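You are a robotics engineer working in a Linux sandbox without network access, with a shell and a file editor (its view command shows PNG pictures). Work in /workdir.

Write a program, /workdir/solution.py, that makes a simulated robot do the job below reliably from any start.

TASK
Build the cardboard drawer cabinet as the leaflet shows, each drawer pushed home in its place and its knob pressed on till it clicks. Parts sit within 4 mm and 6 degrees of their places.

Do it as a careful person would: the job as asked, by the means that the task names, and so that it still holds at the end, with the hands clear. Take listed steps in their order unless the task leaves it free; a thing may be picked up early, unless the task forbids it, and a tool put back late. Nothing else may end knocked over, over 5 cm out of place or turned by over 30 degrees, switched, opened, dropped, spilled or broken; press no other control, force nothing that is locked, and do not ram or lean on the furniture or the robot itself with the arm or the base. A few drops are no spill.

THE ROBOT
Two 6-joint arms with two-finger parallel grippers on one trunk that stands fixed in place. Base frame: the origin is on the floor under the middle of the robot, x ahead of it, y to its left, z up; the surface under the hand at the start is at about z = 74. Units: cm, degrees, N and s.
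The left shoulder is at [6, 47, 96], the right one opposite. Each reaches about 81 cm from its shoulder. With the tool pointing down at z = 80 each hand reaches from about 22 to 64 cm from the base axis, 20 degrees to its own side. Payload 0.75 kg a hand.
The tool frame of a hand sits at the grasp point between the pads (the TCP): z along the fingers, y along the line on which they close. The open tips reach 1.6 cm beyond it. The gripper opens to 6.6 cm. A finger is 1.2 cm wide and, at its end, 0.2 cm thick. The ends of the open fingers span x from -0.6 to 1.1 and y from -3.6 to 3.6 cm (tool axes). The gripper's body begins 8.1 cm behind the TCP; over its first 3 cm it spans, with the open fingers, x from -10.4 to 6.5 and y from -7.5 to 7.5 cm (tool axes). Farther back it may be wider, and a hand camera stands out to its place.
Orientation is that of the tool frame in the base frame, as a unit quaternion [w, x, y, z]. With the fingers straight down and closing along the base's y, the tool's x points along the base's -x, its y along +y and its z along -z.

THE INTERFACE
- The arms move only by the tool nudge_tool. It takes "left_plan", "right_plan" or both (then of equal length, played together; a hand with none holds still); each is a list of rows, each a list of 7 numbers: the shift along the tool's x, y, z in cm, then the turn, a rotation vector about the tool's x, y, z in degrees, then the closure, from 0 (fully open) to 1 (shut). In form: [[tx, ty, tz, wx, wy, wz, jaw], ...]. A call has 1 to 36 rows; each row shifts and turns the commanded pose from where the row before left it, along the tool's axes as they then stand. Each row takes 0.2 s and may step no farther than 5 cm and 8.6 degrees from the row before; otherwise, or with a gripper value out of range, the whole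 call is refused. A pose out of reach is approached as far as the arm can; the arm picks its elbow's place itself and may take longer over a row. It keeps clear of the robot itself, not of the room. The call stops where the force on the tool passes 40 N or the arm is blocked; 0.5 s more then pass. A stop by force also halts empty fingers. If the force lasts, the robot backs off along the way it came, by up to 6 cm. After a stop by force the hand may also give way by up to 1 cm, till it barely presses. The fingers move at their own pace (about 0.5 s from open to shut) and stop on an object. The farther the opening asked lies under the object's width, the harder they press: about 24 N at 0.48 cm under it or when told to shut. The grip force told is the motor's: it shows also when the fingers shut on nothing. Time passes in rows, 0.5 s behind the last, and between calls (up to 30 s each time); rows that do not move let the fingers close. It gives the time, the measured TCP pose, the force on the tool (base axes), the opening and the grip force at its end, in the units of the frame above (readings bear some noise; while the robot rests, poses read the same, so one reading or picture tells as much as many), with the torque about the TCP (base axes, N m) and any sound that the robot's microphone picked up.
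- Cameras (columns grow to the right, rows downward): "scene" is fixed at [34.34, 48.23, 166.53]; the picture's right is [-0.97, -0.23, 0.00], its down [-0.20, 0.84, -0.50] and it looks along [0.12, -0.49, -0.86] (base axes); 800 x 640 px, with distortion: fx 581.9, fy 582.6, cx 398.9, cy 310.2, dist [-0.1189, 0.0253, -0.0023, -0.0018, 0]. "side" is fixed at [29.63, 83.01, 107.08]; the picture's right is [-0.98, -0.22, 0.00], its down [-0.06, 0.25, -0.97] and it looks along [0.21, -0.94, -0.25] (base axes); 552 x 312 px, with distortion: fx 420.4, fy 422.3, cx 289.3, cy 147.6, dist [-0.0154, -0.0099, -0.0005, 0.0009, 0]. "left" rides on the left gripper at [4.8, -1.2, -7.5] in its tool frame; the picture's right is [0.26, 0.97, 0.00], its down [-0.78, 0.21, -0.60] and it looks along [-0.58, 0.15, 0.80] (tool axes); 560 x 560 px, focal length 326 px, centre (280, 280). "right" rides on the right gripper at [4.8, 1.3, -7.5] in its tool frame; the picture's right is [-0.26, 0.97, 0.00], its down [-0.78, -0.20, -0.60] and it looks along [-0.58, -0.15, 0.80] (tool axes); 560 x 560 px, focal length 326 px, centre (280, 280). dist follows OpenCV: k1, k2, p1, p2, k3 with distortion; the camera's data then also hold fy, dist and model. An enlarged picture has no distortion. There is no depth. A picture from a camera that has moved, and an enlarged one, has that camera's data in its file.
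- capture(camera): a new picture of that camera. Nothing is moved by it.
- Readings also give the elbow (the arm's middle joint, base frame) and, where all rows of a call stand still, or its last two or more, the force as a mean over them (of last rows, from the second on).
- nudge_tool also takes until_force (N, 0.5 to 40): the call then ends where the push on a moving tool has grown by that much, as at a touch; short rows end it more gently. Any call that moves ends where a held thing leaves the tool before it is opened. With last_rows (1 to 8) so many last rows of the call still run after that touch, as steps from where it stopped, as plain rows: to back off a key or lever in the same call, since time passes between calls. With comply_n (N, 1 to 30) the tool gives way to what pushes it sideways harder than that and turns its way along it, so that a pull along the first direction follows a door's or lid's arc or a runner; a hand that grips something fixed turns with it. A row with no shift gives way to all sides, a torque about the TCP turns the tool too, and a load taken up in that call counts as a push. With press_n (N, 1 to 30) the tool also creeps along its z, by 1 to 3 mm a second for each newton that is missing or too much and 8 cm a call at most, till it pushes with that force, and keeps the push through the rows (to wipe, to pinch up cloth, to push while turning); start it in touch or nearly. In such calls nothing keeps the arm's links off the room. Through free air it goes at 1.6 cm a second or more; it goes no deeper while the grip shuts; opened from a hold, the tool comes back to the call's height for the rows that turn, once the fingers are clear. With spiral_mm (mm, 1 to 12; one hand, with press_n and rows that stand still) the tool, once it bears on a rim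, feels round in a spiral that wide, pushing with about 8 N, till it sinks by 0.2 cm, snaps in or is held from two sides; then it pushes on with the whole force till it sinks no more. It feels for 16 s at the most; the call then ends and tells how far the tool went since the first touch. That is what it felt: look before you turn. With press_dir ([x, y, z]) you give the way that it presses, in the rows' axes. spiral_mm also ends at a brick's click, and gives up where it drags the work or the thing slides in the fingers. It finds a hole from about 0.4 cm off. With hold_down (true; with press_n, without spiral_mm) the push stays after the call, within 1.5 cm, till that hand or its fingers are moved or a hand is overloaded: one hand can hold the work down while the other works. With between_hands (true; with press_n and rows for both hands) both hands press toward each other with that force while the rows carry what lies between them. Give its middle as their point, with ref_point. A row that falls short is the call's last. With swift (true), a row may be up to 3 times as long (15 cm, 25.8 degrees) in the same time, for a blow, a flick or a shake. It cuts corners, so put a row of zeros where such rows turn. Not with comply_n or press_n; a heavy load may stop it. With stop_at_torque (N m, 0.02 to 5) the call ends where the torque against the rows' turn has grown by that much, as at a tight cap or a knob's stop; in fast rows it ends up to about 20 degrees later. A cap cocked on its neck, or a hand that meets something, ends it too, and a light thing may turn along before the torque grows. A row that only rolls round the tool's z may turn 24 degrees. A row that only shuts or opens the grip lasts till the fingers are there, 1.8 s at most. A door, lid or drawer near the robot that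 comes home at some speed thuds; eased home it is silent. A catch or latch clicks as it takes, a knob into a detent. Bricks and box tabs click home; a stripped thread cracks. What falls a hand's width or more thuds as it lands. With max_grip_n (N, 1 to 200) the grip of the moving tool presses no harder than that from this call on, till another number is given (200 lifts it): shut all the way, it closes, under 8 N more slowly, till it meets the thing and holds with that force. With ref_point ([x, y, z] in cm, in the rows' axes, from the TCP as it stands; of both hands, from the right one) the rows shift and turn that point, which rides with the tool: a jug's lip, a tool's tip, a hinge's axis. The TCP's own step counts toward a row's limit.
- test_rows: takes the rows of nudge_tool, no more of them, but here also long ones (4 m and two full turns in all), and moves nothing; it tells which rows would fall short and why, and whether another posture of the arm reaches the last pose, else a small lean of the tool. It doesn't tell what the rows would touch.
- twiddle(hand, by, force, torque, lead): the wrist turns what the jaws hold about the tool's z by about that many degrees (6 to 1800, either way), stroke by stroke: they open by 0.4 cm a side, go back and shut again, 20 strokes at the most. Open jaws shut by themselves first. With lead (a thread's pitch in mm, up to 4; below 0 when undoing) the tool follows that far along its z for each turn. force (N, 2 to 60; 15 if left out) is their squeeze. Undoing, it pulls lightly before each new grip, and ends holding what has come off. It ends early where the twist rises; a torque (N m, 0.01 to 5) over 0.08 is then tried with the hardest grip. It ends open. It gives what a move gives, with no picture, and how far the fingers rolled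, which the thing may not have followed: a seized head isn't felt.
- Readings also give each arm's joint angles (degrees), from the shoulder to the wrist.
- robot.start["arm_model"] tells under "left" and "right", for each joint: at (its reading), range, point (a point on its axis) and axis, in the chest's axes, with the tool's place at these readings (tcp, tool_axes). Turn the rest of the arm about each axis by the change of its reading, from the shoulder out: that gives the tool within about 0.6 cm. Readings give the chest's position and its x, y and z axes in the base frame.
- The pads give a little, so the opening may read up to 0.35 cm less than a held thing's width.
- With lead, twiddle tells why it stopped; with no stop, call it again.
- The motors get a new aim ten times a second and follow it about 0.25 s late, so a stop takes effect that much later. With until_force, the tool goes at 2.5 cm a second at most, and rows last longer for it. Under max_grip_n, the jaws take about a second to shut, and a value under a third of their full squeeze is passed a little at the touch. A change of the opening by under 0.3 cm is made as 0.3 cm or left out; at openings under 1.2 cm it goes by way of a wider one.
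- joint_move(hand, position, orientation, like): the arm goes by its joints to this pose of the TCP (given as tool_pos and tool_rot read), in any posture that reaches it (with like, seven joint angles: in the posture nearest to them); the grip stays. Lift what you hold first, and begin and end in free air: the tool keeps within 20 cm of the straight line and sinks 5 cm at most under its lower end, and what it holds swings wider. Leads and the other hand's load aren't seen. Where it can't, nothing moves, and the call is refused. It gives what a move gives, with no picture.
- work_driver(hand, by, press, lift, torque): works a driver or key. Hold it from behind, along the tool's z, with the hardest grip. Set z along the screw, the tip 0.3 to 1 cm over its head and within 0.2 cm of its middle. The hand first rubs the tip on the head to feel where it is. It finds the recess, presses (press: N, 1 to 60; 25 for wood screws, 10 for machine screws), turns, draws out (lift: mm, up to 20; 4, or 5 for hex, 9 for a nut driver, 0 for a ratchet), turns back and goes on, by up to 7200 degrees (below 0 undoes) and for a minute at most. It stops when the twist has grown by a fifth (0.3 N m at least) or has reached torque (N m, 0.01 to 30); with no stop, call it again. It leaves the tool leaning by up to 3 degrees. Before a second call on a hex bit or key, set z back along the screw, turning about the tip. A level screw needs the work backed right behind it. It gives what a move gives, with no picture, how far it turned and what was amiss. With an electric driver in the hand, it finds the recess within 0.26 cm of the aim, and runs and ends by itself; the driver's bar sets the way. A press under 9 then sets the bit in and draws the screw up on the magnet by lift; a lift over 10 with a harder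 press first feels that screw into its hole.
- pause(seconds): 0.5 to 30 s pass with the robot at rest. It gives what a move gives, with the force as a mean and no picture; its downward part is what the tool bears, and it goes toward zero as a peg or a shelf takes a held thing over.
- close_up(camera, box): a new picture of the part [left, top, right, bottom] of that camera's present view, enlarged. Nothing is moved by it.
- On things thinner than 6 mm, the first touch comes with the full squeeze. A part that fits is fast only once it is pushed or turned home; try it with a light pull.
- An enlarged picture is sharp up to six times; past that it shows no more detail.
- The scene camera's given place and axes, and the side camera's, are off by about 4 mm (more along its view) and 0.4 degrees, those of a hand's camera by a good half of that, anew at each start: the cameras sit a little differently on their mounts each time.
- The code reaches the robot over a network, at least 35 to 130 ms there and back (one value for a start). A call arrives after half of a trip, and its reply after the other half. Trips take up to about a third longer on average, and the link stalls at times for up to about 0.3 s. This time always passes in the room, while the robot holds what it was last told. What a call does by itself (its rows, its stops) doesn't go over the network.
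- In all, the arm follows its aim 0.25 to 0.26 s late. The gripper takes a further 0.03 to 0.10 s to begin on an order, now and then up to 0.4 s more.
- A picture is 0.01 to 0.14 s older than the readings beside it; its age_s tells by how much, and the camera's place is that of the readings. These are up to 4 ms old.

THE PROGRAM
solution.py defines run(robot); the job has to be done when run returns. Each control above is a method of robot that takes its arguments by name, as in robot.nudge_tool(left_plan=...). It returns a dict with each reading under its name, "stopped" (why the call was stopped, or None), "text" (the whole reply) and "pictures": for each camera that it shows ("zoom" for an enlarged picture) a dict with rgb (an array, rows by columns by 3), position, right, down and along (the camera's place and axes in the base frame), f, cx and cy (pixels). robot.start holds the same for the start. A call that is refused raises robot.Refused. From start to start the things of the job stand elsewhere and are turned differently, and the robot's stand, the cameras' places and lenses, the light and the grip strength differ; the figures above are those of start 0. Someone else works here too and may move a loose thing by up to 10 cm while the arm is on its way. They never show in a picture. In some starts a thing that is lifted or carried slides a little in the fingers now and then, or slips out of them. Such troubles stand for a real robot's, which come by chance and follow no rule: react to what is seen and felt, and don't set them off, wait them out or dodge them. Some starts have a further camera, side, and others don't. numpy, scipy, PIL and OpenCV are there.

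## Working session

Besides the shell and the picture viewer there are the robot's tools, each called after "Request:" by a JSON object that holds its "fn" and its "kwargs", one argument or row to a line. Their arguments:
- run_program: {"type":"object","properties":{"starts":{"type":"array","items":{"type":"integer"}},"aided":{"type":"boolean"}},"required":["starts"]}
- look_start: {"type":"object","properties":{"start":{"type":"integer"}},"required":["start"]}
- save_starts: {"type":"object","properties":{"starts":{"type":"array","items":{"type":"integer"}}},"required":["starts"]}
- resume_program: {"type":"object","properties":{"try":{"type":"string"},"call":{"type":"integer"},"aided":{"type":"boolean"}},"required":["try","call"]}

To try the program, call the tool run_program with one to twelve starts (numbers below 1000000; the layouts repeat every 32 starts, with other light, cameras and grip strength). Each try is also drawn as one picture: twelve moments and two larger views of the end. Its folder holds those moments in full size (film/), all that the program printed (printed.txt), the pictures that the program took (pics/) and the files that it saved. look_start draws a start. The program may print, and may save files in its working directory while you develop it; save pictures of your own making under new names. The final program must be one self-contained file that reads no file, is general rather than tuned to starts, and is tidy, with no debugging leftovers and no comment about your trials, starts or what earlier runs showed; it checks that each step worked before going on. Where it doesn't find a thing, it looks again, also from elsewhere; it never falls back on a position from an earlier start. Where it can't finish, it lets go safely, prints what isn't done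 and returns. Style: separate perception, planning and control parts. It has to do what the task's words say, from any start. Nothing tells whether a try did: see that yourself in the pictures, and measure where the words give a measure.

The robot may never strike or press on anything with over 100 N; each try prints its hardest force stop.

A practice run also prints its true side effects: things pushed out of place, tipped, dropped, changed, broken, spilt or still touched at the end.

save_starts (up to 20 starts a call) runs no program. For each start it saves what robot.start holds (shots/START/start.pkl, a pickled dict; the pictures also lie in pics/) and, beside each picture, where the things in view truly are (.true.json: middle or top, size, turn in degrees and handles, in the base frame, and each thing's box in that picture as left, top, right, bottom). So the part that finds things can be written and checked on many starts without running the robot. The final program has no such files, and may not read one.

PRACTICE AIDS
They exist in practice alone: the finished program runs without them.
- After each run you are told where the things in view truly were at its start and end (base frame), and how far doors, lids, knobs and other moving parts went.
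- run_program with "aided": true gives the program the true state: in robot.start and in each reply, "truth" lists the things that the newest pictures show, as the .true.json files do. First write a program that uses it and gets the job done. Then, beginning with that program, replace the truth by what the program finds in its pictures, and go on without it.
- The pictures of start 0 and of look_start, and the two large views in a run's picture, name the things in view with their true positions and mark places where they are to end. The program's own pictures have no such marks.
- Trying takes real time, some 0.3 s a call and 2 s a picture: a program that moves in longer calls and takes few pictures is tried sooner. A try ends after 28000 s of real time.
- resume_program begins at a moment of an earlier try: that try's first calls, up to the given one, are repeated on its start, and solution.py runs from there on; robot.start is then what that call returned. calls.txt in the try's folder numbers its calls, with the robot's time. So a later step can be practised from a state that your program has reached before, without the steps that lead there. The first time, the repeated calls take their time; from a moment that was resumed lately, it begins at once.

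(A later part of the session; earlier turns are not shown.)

```bash
cd /workdir; cat src/k_skills.py; cat src/l_job.py; grep -n "holding_down" -A32 /tmp/k2_with_holding.py | head -90
```

```text
from j_scout import *  # dev

# =============================================================================
# Control, part 4: picking, handing over and putting down, by sight
# =============================================================================


class Handling:
    def __init__(self, world, eyes, planner, motion, scout):
        self.world, self.eyes, self.planner, self.motion, self.scout = world, eyes, planner, motion, scout

    def measure_load(self, hand, views):
        return self.eyes.measure(views, hand.load, grip_doubt(hand.load, 0.5, 9, 2))

    def study_load(self, hand, cameras=()):
        """Measures how the part now lies in the fingers, and makes sure that it is there."""
        thing = hand.load
        thing.loosen(grip_doubt(thing, 0.08, 1.0, 0.4))
        if self.measure_load(hand, self.eyes.shots([hand.side, *cameras], [thing])):
            return
        views, believed = self.eyes.shots([hand.side, *self.eyes.fixed], [thing]), self.world.belief.save()
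        for swing in (0, 25, -25, 50, -50, 75, -75):
            thing.local = pose(FINGERTIP) @ turn(Y, swing) @ pose(-FINGERTIP) @ thing.local
            if self.measure_load(hand, views):
                return
            self.world.belief.restore(believed)
        if hand.slack < 0.1:
            self.world.forget(thing)
        raise Setback(f"the {thing.kind.name} is not to be seen in the {hand.side} hand")

    def close_on(self, hand, thing, grasp):
        """Shuts the fingers on the part, which is the hand's load from then on."""
        self.motion.grip(hand, 0.0, max_grip_n=grasp.squeeze)
        met = hand.arm.opening
        if not grasp.width - 0.3 < met < grasp.width + 0.3:
            self.motion.grip(hand, max(grasp.opening, min(met + 0.8, FULL_OPENING)))
            self.back_off(hand)
            raise Setback(f"the {hand.side} hand shut to {met:.1f} cm on the {thing.kind.name}")
        off = step_between(hand.pose, thing.pose @ grasp.pose)
        thing.reset(hand, moved(np.eye(4), off * [1, 0, 1, 0, 1, 0]) @ inverse(grasp.pose), np.zeros((6, 6)))
        thing.loosen(grip_doubt(thing, 0.15, 1.2))
        hand.load, hand.grasp, hand.slack = thing, grasp, max(met - 0.9, 0.4 * met)
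        hand.arm.friction.upset()

    def let_go(self, hand):
        hand.load = None
        self.motion.grip(hand, hand.grasp.opening)
        hand.arm.friction.upset()

    def back_off(self, hand, distance=HOVER):
        self.motion.glide(hand, hand.pose @ shift(z=-distance), free=False)

    def pick(self, thing, stroke):
        hand, grasp, world = stroke.hand, stroke.grasp, self.world
        self.motion.make_room(stroke, apply(inverse(grasp.pose), thing.kind.points))
        self.motion.go(hand, stroke.angles[0], grasp.opening)
        for distance, within in ((2.5, 0.15), (0.0, 0.12)):
            neighbours = [other for other in self.scout.around(thing.middle, 8) if other is not thing]
            self.scout.review([self.eyes.shoot(hand.side)], [thing, *neighbours[:3]])
            if thing.misses:
                raise Setback(f"the {thing.kind.name} is not where it was")
            shifted, turned = gap_between(stroke.part @ grasp.pose, thing.pose @ grasp.pose)
            stroke = next(picks(hand, thing.kind, thing.pose, world.obstacles([thing]), world.table, [grasp]), None)
            if stroke is None or shifted > 1.5 or turned > 15:
                raise Setback(f"the {thing.kind.name} lies otherwise than it seemed")
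            self.motion.reach(hand, thing.pose @ grasp.pose @ shift(z=-distance), within)
        self.close_on(hand, thing, grasp)
        self.motion.glide(hand, lifted(hand.pose, (0, 0, stroke.lift + 0.5 * (thing is world.plinth))), pace=0.25)
        self.study_load(hand)

    def tell_direction(self, hand):
        """Shows a part that may be the wrong way round to the scene camera."""
        self.motion.park(self.planner.other(hand))
        angles = self.planner.showing(hand, "scene")
        if angles is not None:
            self.motion.go(hand, angles)
            self.study_load(hand, ["scene"])

    def hand_over(self, thing, giving, taking):
        giver, taker, grasp = giving.hand, taking.hand, taking.grasp
        self.motion.go(giver, giving.angles[1])
        self.study_load(giver, ["scene"])
        waiting = taker.arm.kinematics.nearest(thing.pose @ grasp.pose @ shift(z=-HOVER - 1), taking.angles[0])
        if not np.isfinite(strain(taker, waiting)):
            raise Setback(f"the {thing.kind.name} has moved in the fingers")
        self.motion.go(taker, waiting, grasp.opening)
        for distance, within in ((3.0, 0.15), (0.0, 0.1)):
            if not self.measure_load(giver, [self.eyes.shoot(taker.side)]):
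                raise Setback(f"the {taker.side} hand does not see the {thing.kind.name}")
            self.motion.reach(taker, thing.pose @ grasp.pose @ shift(z=-distance), within)
        self.close_on(taker, thing, grasp)
        self.let_go(giver)
        self.back_off(giver, HOVER + 1)
        self.study_load(taker, [giver.side])
        self.motion.park(giver)

    def put_down(self, thing, stroke):
        hand = stroke.hand
        self.motion.make_room(stroke, apply(thing.local, thing.kind.points))
        self.motion.go(hand, stroke.angles[2])
        self.study_load(hand, self.eyes.fixed)
        T = stroke.part @ inverse(thing.local)
        self.motion.reach(hand, lifted(T, (0, 0, 1.2)), 0.2)
        self.motion.glide(hand, lifted(T, (0, 0, -0.25)), pace=0.1, free=False)
        self.let_go(hand)
        thing.reset(None, stroke.part, resting_doubt(thing.kind, stroke.part, 0.4, 2.5, 0.02, 0.1))
        self.back_off(hand)
        self.scout.review(self.eyes.shots([hand.side, "scene"], [thing]), [thing])

    def set_aside(self, hand):
        """Puts what the hand holds on a free piece of the table, if need be on its edge."""
        thing, obstacles = hand.load, self.world.obstacles([hand.load])
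        held = replace(hand.grasp, pose=inverse(thing.local))
        for steady in (True, False):
            step = self.planner.put_down(thing.kind, hand, held, hand, held, obstacles, steady)
            if step is not None:
                return self.put_down(thing, step.strokes[0])
        raise Setback(f"there is nowhere to put the {thing.kind.name}")
from k2_fitting import *  # dev

# =============================================================================
# The job
# =============================================================================

ATTEMPTS, TOUCH_UPS = 14, 6


@dataclass
class Task:
    name: str
    action: object
    touch_up: bool = False


class Job:
    def __init__(self, robot):
        self.robot = robot
        world = self.world = World({side: Arm(robot, side) for side in ("left", "right")}, robot.start)
        world.table = Table()
        self.eyes, self.planner = Eyes(robot, world), Planner(world)
        self.motion = Motion(world, self.planner)
        self.scout = Scout(world, self.eyes, self.planner, self.motion)
        self.skills = Skills(world, self.eyes, self.planner, self.motion, self.scout)
        self.shunned, self.tries = [], collections.Counter()
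        self.surveyed, self.site, self.checked = False, None, False

    def survey(self):
        self.scout.survey()
        self.surveyed = True

    def carry(self, thing, plan):
        """Follows the route that plan() gives, planned anew after each step, up to its last stroke, which it returns."""
        for _ in range(8):
            route = plan()
            if route is None:
                thing.misses += thing.loose
                raise Setback(f"there is no way to move the {thing.kind.name}")
            action, strokes = route[0].action, route[0].strokes
            if action == "fit":
                return strokes[0]
            with self.blaming(strokes[-1].grasp):
                if action == "pick":
                    self.skills.pick(thing, *strokes)
                elif action == "hand over":
                    self.skills.hand_over(thing, *strokes)
                else:
                    self.skills.put_down(thing, strokes[0])
            if action == "pick" and not thing.certain:
                self.skills.tell_direction(strokes[0].hand)
        raise Setback(f"the {thing.kind.name} gets nowhere")

    @contextlib.contextmanager
    def blaming(self, grasp):
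        """If what is done within fails, the grasp is less likely to be chosen again."""
        self.shunned.append(grasp)
        yield
        self.shunned.pop()

    def set_plinth(self):
        plinth = self.world.plinth
        site = choose_site(self.world, self.planner)
        if site is None:
            raise Setback("there is no room to build in")
        if not plinth.loose or gap_between(site, plinth.pose)[0] > 1e-3:
            self.skills.put_down(plinth, self.carry(plinth, lambda: self.planner.route_to_rest(plinth, site, self.shunned)))
        self.site = site

    def part_for(self, place):
        """The part that is in a hand already, else the nearest one that can be brought to the place."""
        world = self.world
        for hand in world.hands.values():
            if hand.load is not None and hand.load.kind is place.kind:
                return hand.load
            if hand.load is not None:
                self.skills.set_aside(hand)
        if not world.loose(place.kind):
            self.scout.hunt(place.kind)
        parts = sorted(world.loose(place.kind), key=lambda thing: np.linalg.norm(thing.middle - world.plinth.middle))
        return next((thing for thing in parts[:-1] if self.planner.route_to_place(thing, place, self.shunned)), parts[-1])

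    def fill(self, place):
        thing = self.part_for(place)
        stroke = self.carry(thing, lambda: self.planner.route_to_place(thing, place, self.shunned))
        with self.blaming(stroke.hand.grasp):
            self.skills.fit(thing, place, stroke)

    def check(self):
        self.skills.look_over()
        self.checked = True

    def tasks(self):
        """What is still to be done as things now stand, the most pressing first."""
        world, skills, tasks = self.world, self.skills, []
        if not self.surveyed:
            return [Task("find the parts", self.survey), Task("build the cabinet", None)]
        if self.site is None or (not world.built() and gap_between(self.site, world.plinth.pose)[0] > 3):
            tasks.append(Task("set out the plinth", self.set_plinth))
        for thing in world.built() if all(hand.load is None for hand in world.hands.values()) else ():
            if thing.kind is ROOF and abs(offset_of(thing)[1]) > 0.24:
                tasks.append(Task("straighten the roof", functools.partial(skills.straighten, thing), True))
            if thing.kind in DRAWERS.values() and offset_of(thing)[1] < -0.2:
                tasks.append(Task(f"push the {thing.place.name} home", functools.partial(skills.push_home, thing), True))
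        tasks += [Task(f"fit the {place.name}", functools.partial(self.fill, place)) for place in LEAFLET if world.part_at(place.name) is None]
        return tasks if self.checked else tasks + [Task("check the cabinet", self.check)]

    def work(self):
        """Does one task after the other. A touch-up that keeps failing is left; any other task that does ends the work."""
        while task := next((task for task in self.tasks() if not task.touch_up or self.tries[task.name] < TOUCH_UPS), None):
            if self.tries[task.name] == ATTEMPTS:
                break
            self.attempt(task.name, task.action)

    def attempt(self, name, action):
        self.tries[name] += 1
        self.checked = False
        try:
            if self.surveyed:
                self.scout.make_sure()
            action()
        except (Setback, self.robot.Refused) as setback:
            print(f"Could not {name} this time: {setback}")

    def wind_up(self):
        """Leaves the hands empty and clear, and says what is not done."""
        for hand in self.world.hands.values():
            with contextlib.suppress(Setback):
                if hand.load is not None:
                    self.skills.set_aside(hand)
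            with contextlib.suppress(Setback):
                self.motion.park(hand)
        undone = [task.name for task in self.tasks()]
        print("Not done: " + ", ".join(undone) if undone else "The cabinet is built.")


def run(robot):
    job = Job(robot)
    job.work()
    job.wind_up()
161:        with self.holding_down(insertion):
162-            for _ in range(8):
163-                self.aim(insertion, lambda: gate, 0.04)
164-                self.advance(insertion, -0.25 * Y)
165-                if hand.arm.clicks == clicks and insertion.short_of(insertion.release) < PEG_LENGTH - 0.12:
166-                    with self.motion.pushing(hand, apply(insertion.thing.local, insertion.front)) as push:
167-                        for force in PRESSING_FORCES:
168-                            if not push(force * insertion.direction) or hand.arm.clicks > clicks:
169-                                break
170-                if hand.arm.clicks > clicks:
171-                    break
172-                self.motion.glide(hand, insertion.tool_at(gate - 0.2 * Y), pace=0.12, free=False)
173-            else:
174-                return False
175-            self.compare(hand, insertion.host, insertion.cameras, 0.12, 2.0)
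176-            self.leave(insertion)
177-        return True
178-
179-    @contextlib.contextmanager
180:    def holding_down(self, insertion):
181-        """Lets the other hand's shut fingers press on the front of the roof."""
182-        hand, roof = self.planner.other(insertion.hand), self.world.part_at("roof")
183-        stroke = self.planner.holding(hand, roof, insertion.stroke, insertion.thing.middle)
184-        if stroke is None or not self.motion.try_to_go(hand, stroke.angles[0], 0.0):
185-            raise Setback("the cabinet cannot be held down")
186-        self.look_at_work([hand.side], roof)
187-        T = roof.pose @ stroke.grasp.pose
188-        self.motion.glide(hand, lifted(T, 1.0 * Z))
189-        self.motion.glide(hand, lifted(T, -0.4 * Z), pace=0.1, free=False)
190-        insertion.cameras = [insertion.hand.side, hand.side, *self.eyes.fixed]
191-        try:
192-            with self.motion.pushing(hand, FINGERTIP) as push:
193-                if not all(push(-share * HOLDING_FORCE * Z) for share in (0.3, 0.65, 1.0)):
194-                    raise Setback("the hand does not stay on the roof")
195-                self.world.jostle([insertion.host])
196-                yield
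197-        finally:
198-            self.motion.glide(hand, lifted(hand.pose, 1.5 * Z), stroke.hand.arm.kinematics.tool(stroke.angles[0]), free=False)
199-
200-    def leave(self, insertion):
201-        insertion.thing.detach(insertion.host, np.zeros((6, 6)))
202-        self.let_go(insertion.hand)
203-        self.back_off(insertion.hand)
204-
205-    def fit(self, thing, place, stroke):
206-        insertion = self.line_up(thing, place, stroke)
207-        hand, look, gate = insertion.hand, insertion.look, insertion.gate
208-        insert = {WALL: self.lower, BACK: self.lower, DECK: self.cover, ROOF: self.cover, KNOB: self.press}.get(thing.kind, self.slide)
209-        for _ in range(3):
210-            self.motion.glide(hand, insertion.tool_at(look), insertion.tool_at((look + gate) / 2))
211-            if insert(insertion):
212-                break
```

```bash
cd /workdir; cat src/b_parts.py
```

```text
from a_geometry import *  # dev

# =============================================================================
# The kit and the robot's hands: shapes, grasps and the leaflet's steps
# The cabinet's axes: x to the right as seen from its front, y to its back, z up.
# =============================================================================

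WOOD, CARD, DRAWER_CARD = (208, 184, 146), (146, 114, 76), (192, 165, 124)
WHITE, ORANGE, TEAL, DARK = (213, 214, 216), (190, 140, 98), (90, 126, 113), (38, 38, 40)
FRONTS = {"blue": (46, 93, 187), "green": (57, 139, 75), "red": (182, 53, 48), "yellow": (232, 191, 44), "white": WHITE}

TABLE_TOP, TRAY_TOP = 74.0, 74.6
FULL_OPENING, FINGERTIP = 6.6, np.array([0.3, 0.0, 1.57])
LOWER_FLOOR, UPPER_FLOOR, WALL_HEIGHT = 2.0, 8.2, 5.6
LOWER_WALLS, UPPER_WALLS = (-9.6, 0.0, 9.6), (-9.6, -3.2, 3.2, 9.6)
RAIL_SPAN, BACK_LINE, DECK_SHIFT, PEG_LENGTH, RACK_PITCH = (-4.535, 3.63), 4.48, -0.74, 0.72, 3.9
GENTLY = 4.0
HALF_TURNS = [np.eye(4), turn(X, 180), turn(Y, 180), turn(Z, 180)]


def finger_tips(opening):
    """The tapered ends of both fingers."""
    solids = []
    for s in (-1, 1):
        y = opening / 2 + 0.05
        tip = [(-0.17, s * y, 1.57), (0.82, s * y, 1.57), (0.82, s * (y + 0.08), 1.57), (-0.17, s * (y + 0.08), 1.57)]
        root = [(-2.05, s * (y + 0.5), -3.86), (1.9, s * (y + 0.5), -3.86), (2.03, s * (y + 2.08), -3.86), (-2.05, s * (y + 2.08), -3.86)]
        solids.append(loft([tip, root], DARK))
    return solids


@functools.lru_cache(maxsize=200)
def hand_shape(opening):
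    """A hand without its own small camera."""
    roots = [box((-2.6, 2.9), (s * (opening / 2 + 0.45), s * (opening / 2 + 2.7)), (-8.1, -3.8), DARK) for s in (-1, 1)]
    body = [box((-2.8, 2.8), (-7.5, 7.5), (-11, -8.1), DARK), box((-3, 3), (-3, 3), (-23, -11), DARK), box((-10.8, -3), (-2.4, 2.4), (-14.5, -9), DARK)]
    return Shape(finger_tips(opening) + roots + body)


CAMERA_SHAPE = Shape([box((2.8, 6.6), (-2.5, 2.5), (-9.8, -6.9), DARK)])
LINK_SHAPE = Shape([box((-3.4, 3.4), (-3.4, 3.4), (-3, 33), DARK)])


@functools.lru_cache(maxsize=200)
def hand_balls(side, opening):
    """Balls (x, y, z, radius) that enclose a hand; those far from the tips carry a safety margin."""
    balls = []
    for z in (1.45, 1.1, 0.7, 0.2, -0.4, -1.1, -1.9, -2.8, -3.8, -5.0, -6.3, -7.5):
        back = min(1.57 - z, 6.2)
        inner, radius = opening / 2 + 0.06 * back, 0.11 + 0.155 * back
        low, high = -0.4 - 0.34 * back + radius, 0.9 + 0.2 * back + 0.9 * (z < -4) - radius
        balls += [(x, s * (inner + radius), z, radius) for x in np.linspace(low, high, 4 if z > 0 else 3) for s in (-1, 1)]
    body = [(x, y, -9.55, 1.75) for x in (-1.3, 1.3) for y in np.linspace(-6.1, 6.1, 6)]
    body += [(0, 0, -13, 3.0), (0, 0, -16.5, 3.4), (0, 0, -20, 4.0), (-5, 0, -13, 1.8)]
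    body += [(x, y, z, 1.8) for x, z in ((-7.1, -11.9), (-9.2, -11.0)) for y in (-1, 1)]
    across = 1.25 if side == "right" else -1.25
    body += [(5.3, across, -8.2, 1.3), (3.6, across, -9, 1.0)]
    return np.vstack([balls, np.array(body) + [0, 0, 0, 0.6]])


@dataclass(eq=False)
class Grasp:
    """The tool's pose in a part's axes, the width between the fingers, their opening before, and how poor a choice it is."""

    pose: np.ndarray
    width: float
    opening: float
    cost: float
    squeeze: float = 200.0


def pinches(tip, closing, approach, tilts, width, cost=0.0, gap=0.9, rise=0.0, squeeze=200.0):
    """Grasps with the fingertips at a point and the hand swung about the closing line; rise lifts tilted tips off a floor."""
    grasps = []
    for tilt, way in itertools.product(tilts, (1, -1)):
        point = np.array(tip) - approach * rise * abs(math.sin(tilt * DEG))
        T = frame(point, rotation(closing * tilt * DEG) @ approach, way * closing) @ pose(-FINGERTIP)
        grasps.append(Grasp(T, width, min(width + 2 * gap, FULL_OPENING), cost + (tilt / 60) ** 2, squeeze))
    return grasps


class Model:
    """A thing to look for: its shape, the sides that can point up when it rests, and the moves after which it looks much the same."""

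    def __init__(self, name, solids, ups, lookalikes=()):
        self.name, self.shape = name, Shape(solids)
        self.rests = [self.resting(unit(up)) for up in ups]
        self.lookalikes = [pose(self.shape.middle) @ move @ pose(-self.shape.middle) for move in lookalikes]
        points = np.concatenate([np.linspace(a, b, 2 + int(np.linalg.norm(b - a))) for a, b in self.shape.ends])
        self.points = points[np.unique(np.round(points / 0.9), axis=0, return_index=True)[1]]

    def resting(self, up):
        """The pose in which it rests over the origin of a level top."""
        T = inverse(frame(self.shape.middle, up, Y if abs(up[1]) < 0.8 else np.cross(up, X)))
        return shift(z=-apply(T, self.shape.vertices)[:, 2].min()) @ T


class Kind(Model):
    """A sort of part, with its grasps, the turns that leave it the same, and the side that tells it from its look-alikes."""

    def __init__(self, name, solids, grasps, ups, lookalikes=(), telling=Z, symmetries=(np.eye(4),)):
        super().__init__(name, solids, ups, lookalikes)
        self.telling, self.symmetries = telling, list(symmetries)
        self.grasps = [replace(g, pose=S @ g.pose) for g in grasps if self.leaves_room(g) for S in self.symmetries]
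        distinct = np.unique([np.round(g.pose, 2).ravel() + 0.0 for g in self.grasps], axis=0, return_index=True)[1]
        self.grasps = [self.grasps[i] for i in sorted(distinct)]
        self.grasp_poses = np.array([g.pose for g in self.grasps])
        self.grasp_costs = np.array([g.cost for g in self.grasps])
        twins = [np.abs((inverse(S) @ self.grasp_poses)[:, None] - self.grasp_poses).sum((2, 3)).argmin(1) for S in self.symmetries]
        self.twins = {grasp: [(S, self.grasps[twin[i]]) for S, twin in zip(self.symmetries, twins)] for i, grasp in enumerate(self.grasps)}

    def leaves_room(self, grasp):
        balls = hand_balls("right", grasp.opening)
        return np.all(self.shape.clearance(apply(grasp.pose, balls[:, :3])) > balls[:, 3] - 0.05)


def rail(inner, outward, base, height, axis, span):
    """A strip beside a slot, chamfered toward it; a height below 0 hangs down."""
    top, outer = base + height, inner + 0.41 * outward
    outline = [(inner, base), (outer, base), (outer, top), (outer - 0.17 * outward, top), (inner, top - math.copysign(0.38, height))]
    return prism(outline, axis, span, WOOD)


def slots(middles, base, height, axis=1, span=RAIL_SPAN):
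    return [rail(middle + 0.335 * s, s, base, height, axis, span) for middle in middles for s in (-1, 1)]


def wall_slots(middles, floor):
    return slots(middles, floor, 1.1) + [rail(-5.045, -1, floor, 0.84, 0, (x - 0.3, x + 0.3)) for x in middles]


def plinth_kind():
    solids = [box((-10.6, 10.6), (-5.655, 5.655), (0.3, LOWER_FLOOR), WOOD), *wall_slots(LOWER_WALLS, LOWER_FLOOR)]
    solids.append(rail(BACK_LINE + 0.335, 1, LOWER_FLOOR, 1.41, 0, (-10, 10)))
    for s in (-1, 1):
        solids.append(rail(BACK_LINE - 0.335, -1, LOWER_FLOOR, 1.41, 0, (1.3 * s, 8.28 * s)))
        solids.append(rail(10 * s, s, LOWER_FLOOR, 1.1, 1, (BACK_LINE - 0.3, BACK_LINE + 0.3)))
    return Kind("plinth", solids, pinches((0, 0.1, LOWER_FLOOR + 0.08), X, -Z, range(-40, 41, 10), 1.49, rise=0.7), [Z], [turn(Z, 180)])


def panel_kind(name, length, height, places):
    """A wall or the back: x across its thickness, y along it."""
    grasps = []
    for y in places:
        grasps += pinches((0, y, height / 2 - 1.9), X, -Z, range(-60, 61, 15), 0.6, 0.25 * y)
    grasps += pinches((0, length / 2 - 2.2, 0), X, -Y, (-30, 0, 30), 0.6, 1.0)
    if height < FULL_OPENING - 0.6:
        grasps += [g for y in (0, 2.4) for g in pinches((-0.18, y, 0), Z, -X, (-15, 0, 15), height, 2 + 0.3 * y, rise=0.5, squeeze=GENTLY)]
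    solids = [fluted(box((-0.3, 0.3), (-length / 2, length / 2), (-height / 2, height / 2), CARD), 2)]
    return Kind(name, solids, grasps, [Z, X], symmetries=HALF_TURNS)


def deck_kind():
    solids = [fluted(box((-10.5, 10.5), (DECK_SHIFT - 4.8, DECK_SHIFT + 4.8), (0, 0.6), CARD), 1), *wall_slots(UPPER_WALLS, 0.6), *slots(LOWER_WALLS, 0, -0.7)]
    grasps = []
    for x in UPPER_WALLS:
        grasps += pinches((x, DECK_SHIFT, 0.68), X, -Z, range(-45, 46, 15), 1.49, 0.5 * abs(x) - 1.6, rise=0.7)
    for x in LOWER_WALLS:
        grasps += pinches((x, DECK_SHIFT, -0.08), X, Z, (-20, 0, 20), 1.49, 1 + 0.3 * abs(x), rise=0.7)
    for s in (-1, 1):
        grasps += [g for x in (-6.4, 6.4) for g in pinches((x, DECK_SHIFT + 2.8 * s, 0.3), Z, -s * Y, (-30, 0, 30), 0.6, 2.0)]
    return Kind("deck", solids, grasps, [Z, -Z], [turn(Z, 180)])


def roof_kind():
    solids = [fluted(box((-10.6, 10.6), (-5.66, 5.66), (0, 0.6), CARD, ends=WHITE), 1), box((-4.14, 4.14), (-0.67, 0.67), (1.6, 2.65), ORANGE)]
    solids += [box((2.53 * s, 3.46 * s), (-0.53, 0.53), (0.6, 1.6), ORANGE) for s in (-1, 1)]
    solids += slots(UPPER_WALLS, 0, -0.7) + slots([BACK_LINE], 0, -0.7, 0, (-10, 10))
    grasps = pinches((0, 0, 1.45), Y, -Z, range(-60, 61, 10), 1.34)
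    for s in (-1, 1):
        grasps += pinches((3.2 * s, -0.5, -0.08), X, Z, (-20, 0, 20), 1.49, 2.0, rise=0.7)
        grasps += pinches((6.4 * s, -3.6, 0.3), Z, Y, (-30, 0, 30), 0.6, 2.5)
    return Kind("roof", solids, grasps, [Z, (0, 0.35, -1), (0, -0.35, -1)], [turn(Z, 180)], -Z)


def drawer_kind(colour, width):
    """A drawer's origin is at the foot of its peg."""
    half, body = width / 2, width / 2 - 0.47
    rear = [(body, 8.1), (body - 0.3, 8.4), (0.3 - body, 8.4), (-body, 8.1)]
    solids = [box((-half, half), (0, 0.34), (-2.58, 2.58), FRONTS[colour]), prism([(-body, 0.34), (body, 0.34), *rear], 2, (-2.6, -2.35), DRAWER_CARD)]
    solids += [box((s * body, s * (body - 0.25)), (0.34, 8.1), (-2.35, 1.8), DRAWER_CARD) for s in (-1, 1)]
    solids += [prism(rear, 2, (-2.6, 1.8), DRAWER_CARD), lathe([(0.24, 0), (0.24, 0.58), (0.16, PEG_LENGTH)], ORANGE, 10).placed(turn(X, 90))]
    grasps = []
    for roll in range(-60, 91, 30):
        grasps += pinches((0, -0.08, 0), rotation(Y * roll * DEG) @ X, Y, (-40, -30, -15, 0, 15, 30, 40), 0.48, abs(roll) / 150, gap=0.7, rise=0.6)
    grasps += [g for x in (0, -0.3 * width, 0.3 * width) for g in pinches((x, 0.17, 0.9), Y, -Z, (-30, 0, 30), 0.34, 2.0, gap=0.7)]
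    grasps += pinches((0, 8.25, 0.2), Y, -Z, (-30, 0, 30), 0.3, 2.0, gap=0.7)
    for s in (-1, 1):
        grasps += pinches((s * (body - 0.125), 4.2, 0.2), X, -Z, range(-45, 46, 15), 0.25, 1.5, gap=0.7)
        grasps += pinches((s * (body - 1.6), 4.2, -0.4), Z, -s * X, range(-45, 46, 15), 4.4, 4.0, squeeze=GENTLY)
    if width < FULL_OPENING - 0.6:
        for tip, approach in (((0, 4.2, -0.6), Z), ((0, 4.2, -0.2), -Z), ((0, 6.2, -0.4), -Y)):
            grasps += pinches(tip, X, approach, range(-45, 46, 15), 2 * body, 4.0, squeeze=GENTLY)
    lookalikes = [turn(Y, angle) for angle in ((90, 180, 270) if width < FULL_OPENING else (180,))]
    return Kind(colour + " drawer", solids, grasps, [-Y, Z, (0, -0.1, -1), (1, -0.06, 0), (-1, -0.06, 0)], lookalikes)


def knob_kind():
    """A knob's origin is at the mouth of its hole."""
    solids = [lathe([(0.61, 0), (0.61, 0.93)], ORANGE, 16), lathe([(0.86, 0.93), (0.86, 1.65), (0.78, 1.82), (0.61, 1.9)], ORANGE, 16)]
    grasps = []
    for tilt in range(0, 136, 15):
        approach = rotation(X * tilt * DEG) @ -Z
        grasps += pinches(1.3 * Z + 0.55 * approach, X, approach, [0], 1.72, (tilt / 60) ** 2, gap=0.7)
    for tilt in (90, 135, 180):
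        approach = rotation(X * tilt * DEG) @ -Z
        grasps += pinches(0.3 * Z + 0.4 * approach, X, approach, [0], 1.22, 2.0, gap=0.7)
    return Kind("knob", solids, grasps, [Z, -Z, Y], [turn(X, 180)], X, [turn(Z, a) for a in range(0, 360, 30)])


PLINTH, DECK, ROOF, KNOB = plinth_kind(), deck_kind(), roof_kind(), knob_kind()
WALL, BACK = panel_kind("wall", 9.0, WALL_HEIGHT, (0, 1.7, 3.3)), panel_kind("back", 19.8, 11.8, (0, 2.5, 5))
DRAWERS = {colour: drawer_kind(colour, 8.7 if colour in ("blue", "green") else 5.5) for colour in FRONTS}
RACKED = [(WALL, shift(RACK_PITCH * n, 0, WALL_HEIGHT / 2)) for n in range(-3, 4)] + [(BACK, shift(0, 10, 5.9) @ turn(Z, 90))]
RACK = Model("rack", [solid.placed(T) for kind, T in RACKED for solid in kind.shape.solids], [Z], [shift(RACK_PITCH), shift(-RACK_PITCH)])


@dataclass(eq=False)
class Place:
    """Where a part belongs, in the axes of the part that it sits on (the host; None for the plinth).
    Each entry is a way in, as shifts from that pose: where it begins, where to look, the last point in free air, and where the hand lets go."""

    name: str
    kind: Kind
    pose: np.ndarray
    entries: list
    host: "Place" = None

    @property
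    def host_pose(self):
        """The host's pose on the plinth."""
        return np.eye(4) if self.host is None else self.host.host_pose @ self.host.pose


def leaflet():
    """The places in the order of the leaflet's steps."""
    def walls(level, xs, floor, host):
        entry = [(0, -2.5, 7.0), (0, -0.6, 2.8), (0, -0.08, 1.6), (0, -0.08, 0)]
        return [Place(f"{level} wall {n + 1}", WALL, shift(x, -0.42, floor + WALL_HEIGHT / 2), [entry], host) for n, x in enumerate(xs)]

    def drawer(colour, x, floor, host):
        entries = [[(0, -11.5, 2.5), (0, -10.4, 0.5), (0, -9.5, 0.4), (0, -short, 0.03)] for short in (2.8, 3.9)]
        return Place(colour + " drawer", DRAWERS[colour], shift(x, RAIL_SPAN[0] - 0.34, floor + 2.6), entries, host)

    back = Place("back", BACK, shift(0, BACK_LINE, LOWER_FLOOR + 5.9) @ turn(Z, 90), [[(0, 0, 5.5), (0, 0, 3.0), (0, 0, 1.8), (0, 0, 0)]])
    deck = Place("deck", DECK, shift(z=UPPER_FLOOR - 0.6), [[(0, -3.0, 5.0), (0, -0.7, 2.3), (0, -0.03, 1.1), (0, -0.03, 0)]])
    roof = Place("roof", ROOF, shift(z=UPPER_FLOOR + WALL_HEIGHT), [[(0, 0, 4.5), (0, 0, 2.3), (0, 0, 1.1), (0, -0.05, 0)]])
    drawers = [drawer(colour, x, LOWER_FLOOR, None) for colour, x in (("blue", -4.8), ("green", 4.8))]
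    drawers += [drawer(colour, x, 0.6, deck) for colour, x in (("red", -6.4), ("yellow", 0), ("white", 6.4))]
    entry = [(0, -5.0, 1.0), (0, -2.4, 0), (0, -PEG_LENGTH - 0.35, 0), (0, 0, 0)]
    knobs = [Place(colour + " knob", KNOB, turn(X, 90), [entry], host) for colour, host in zip(FRONTS, drawers)]
    return [back, *walls("lower", LOWER_WALLS, LOWER_FLOOR, None), deck, *walls("upper", UPPER_WALLS, 0.6, deck), roof, *drawers, *knobs]


LEAFLET = leaflet()
PUSHES = pinches((0, 0, 0), X, Y, range(-60, 61, 10), 2.8, gap=0, rise=0.55)
HOLDS = [g for x in (-6.4, -3.2, 0, 3.2, 6.4) for a in range(0, 180, 30) for g in pinches((x, -3.2, 0.6), direction(a), -Z, range(-40, 41, 20), 0.0, gap=0, rise=0.5)]
```

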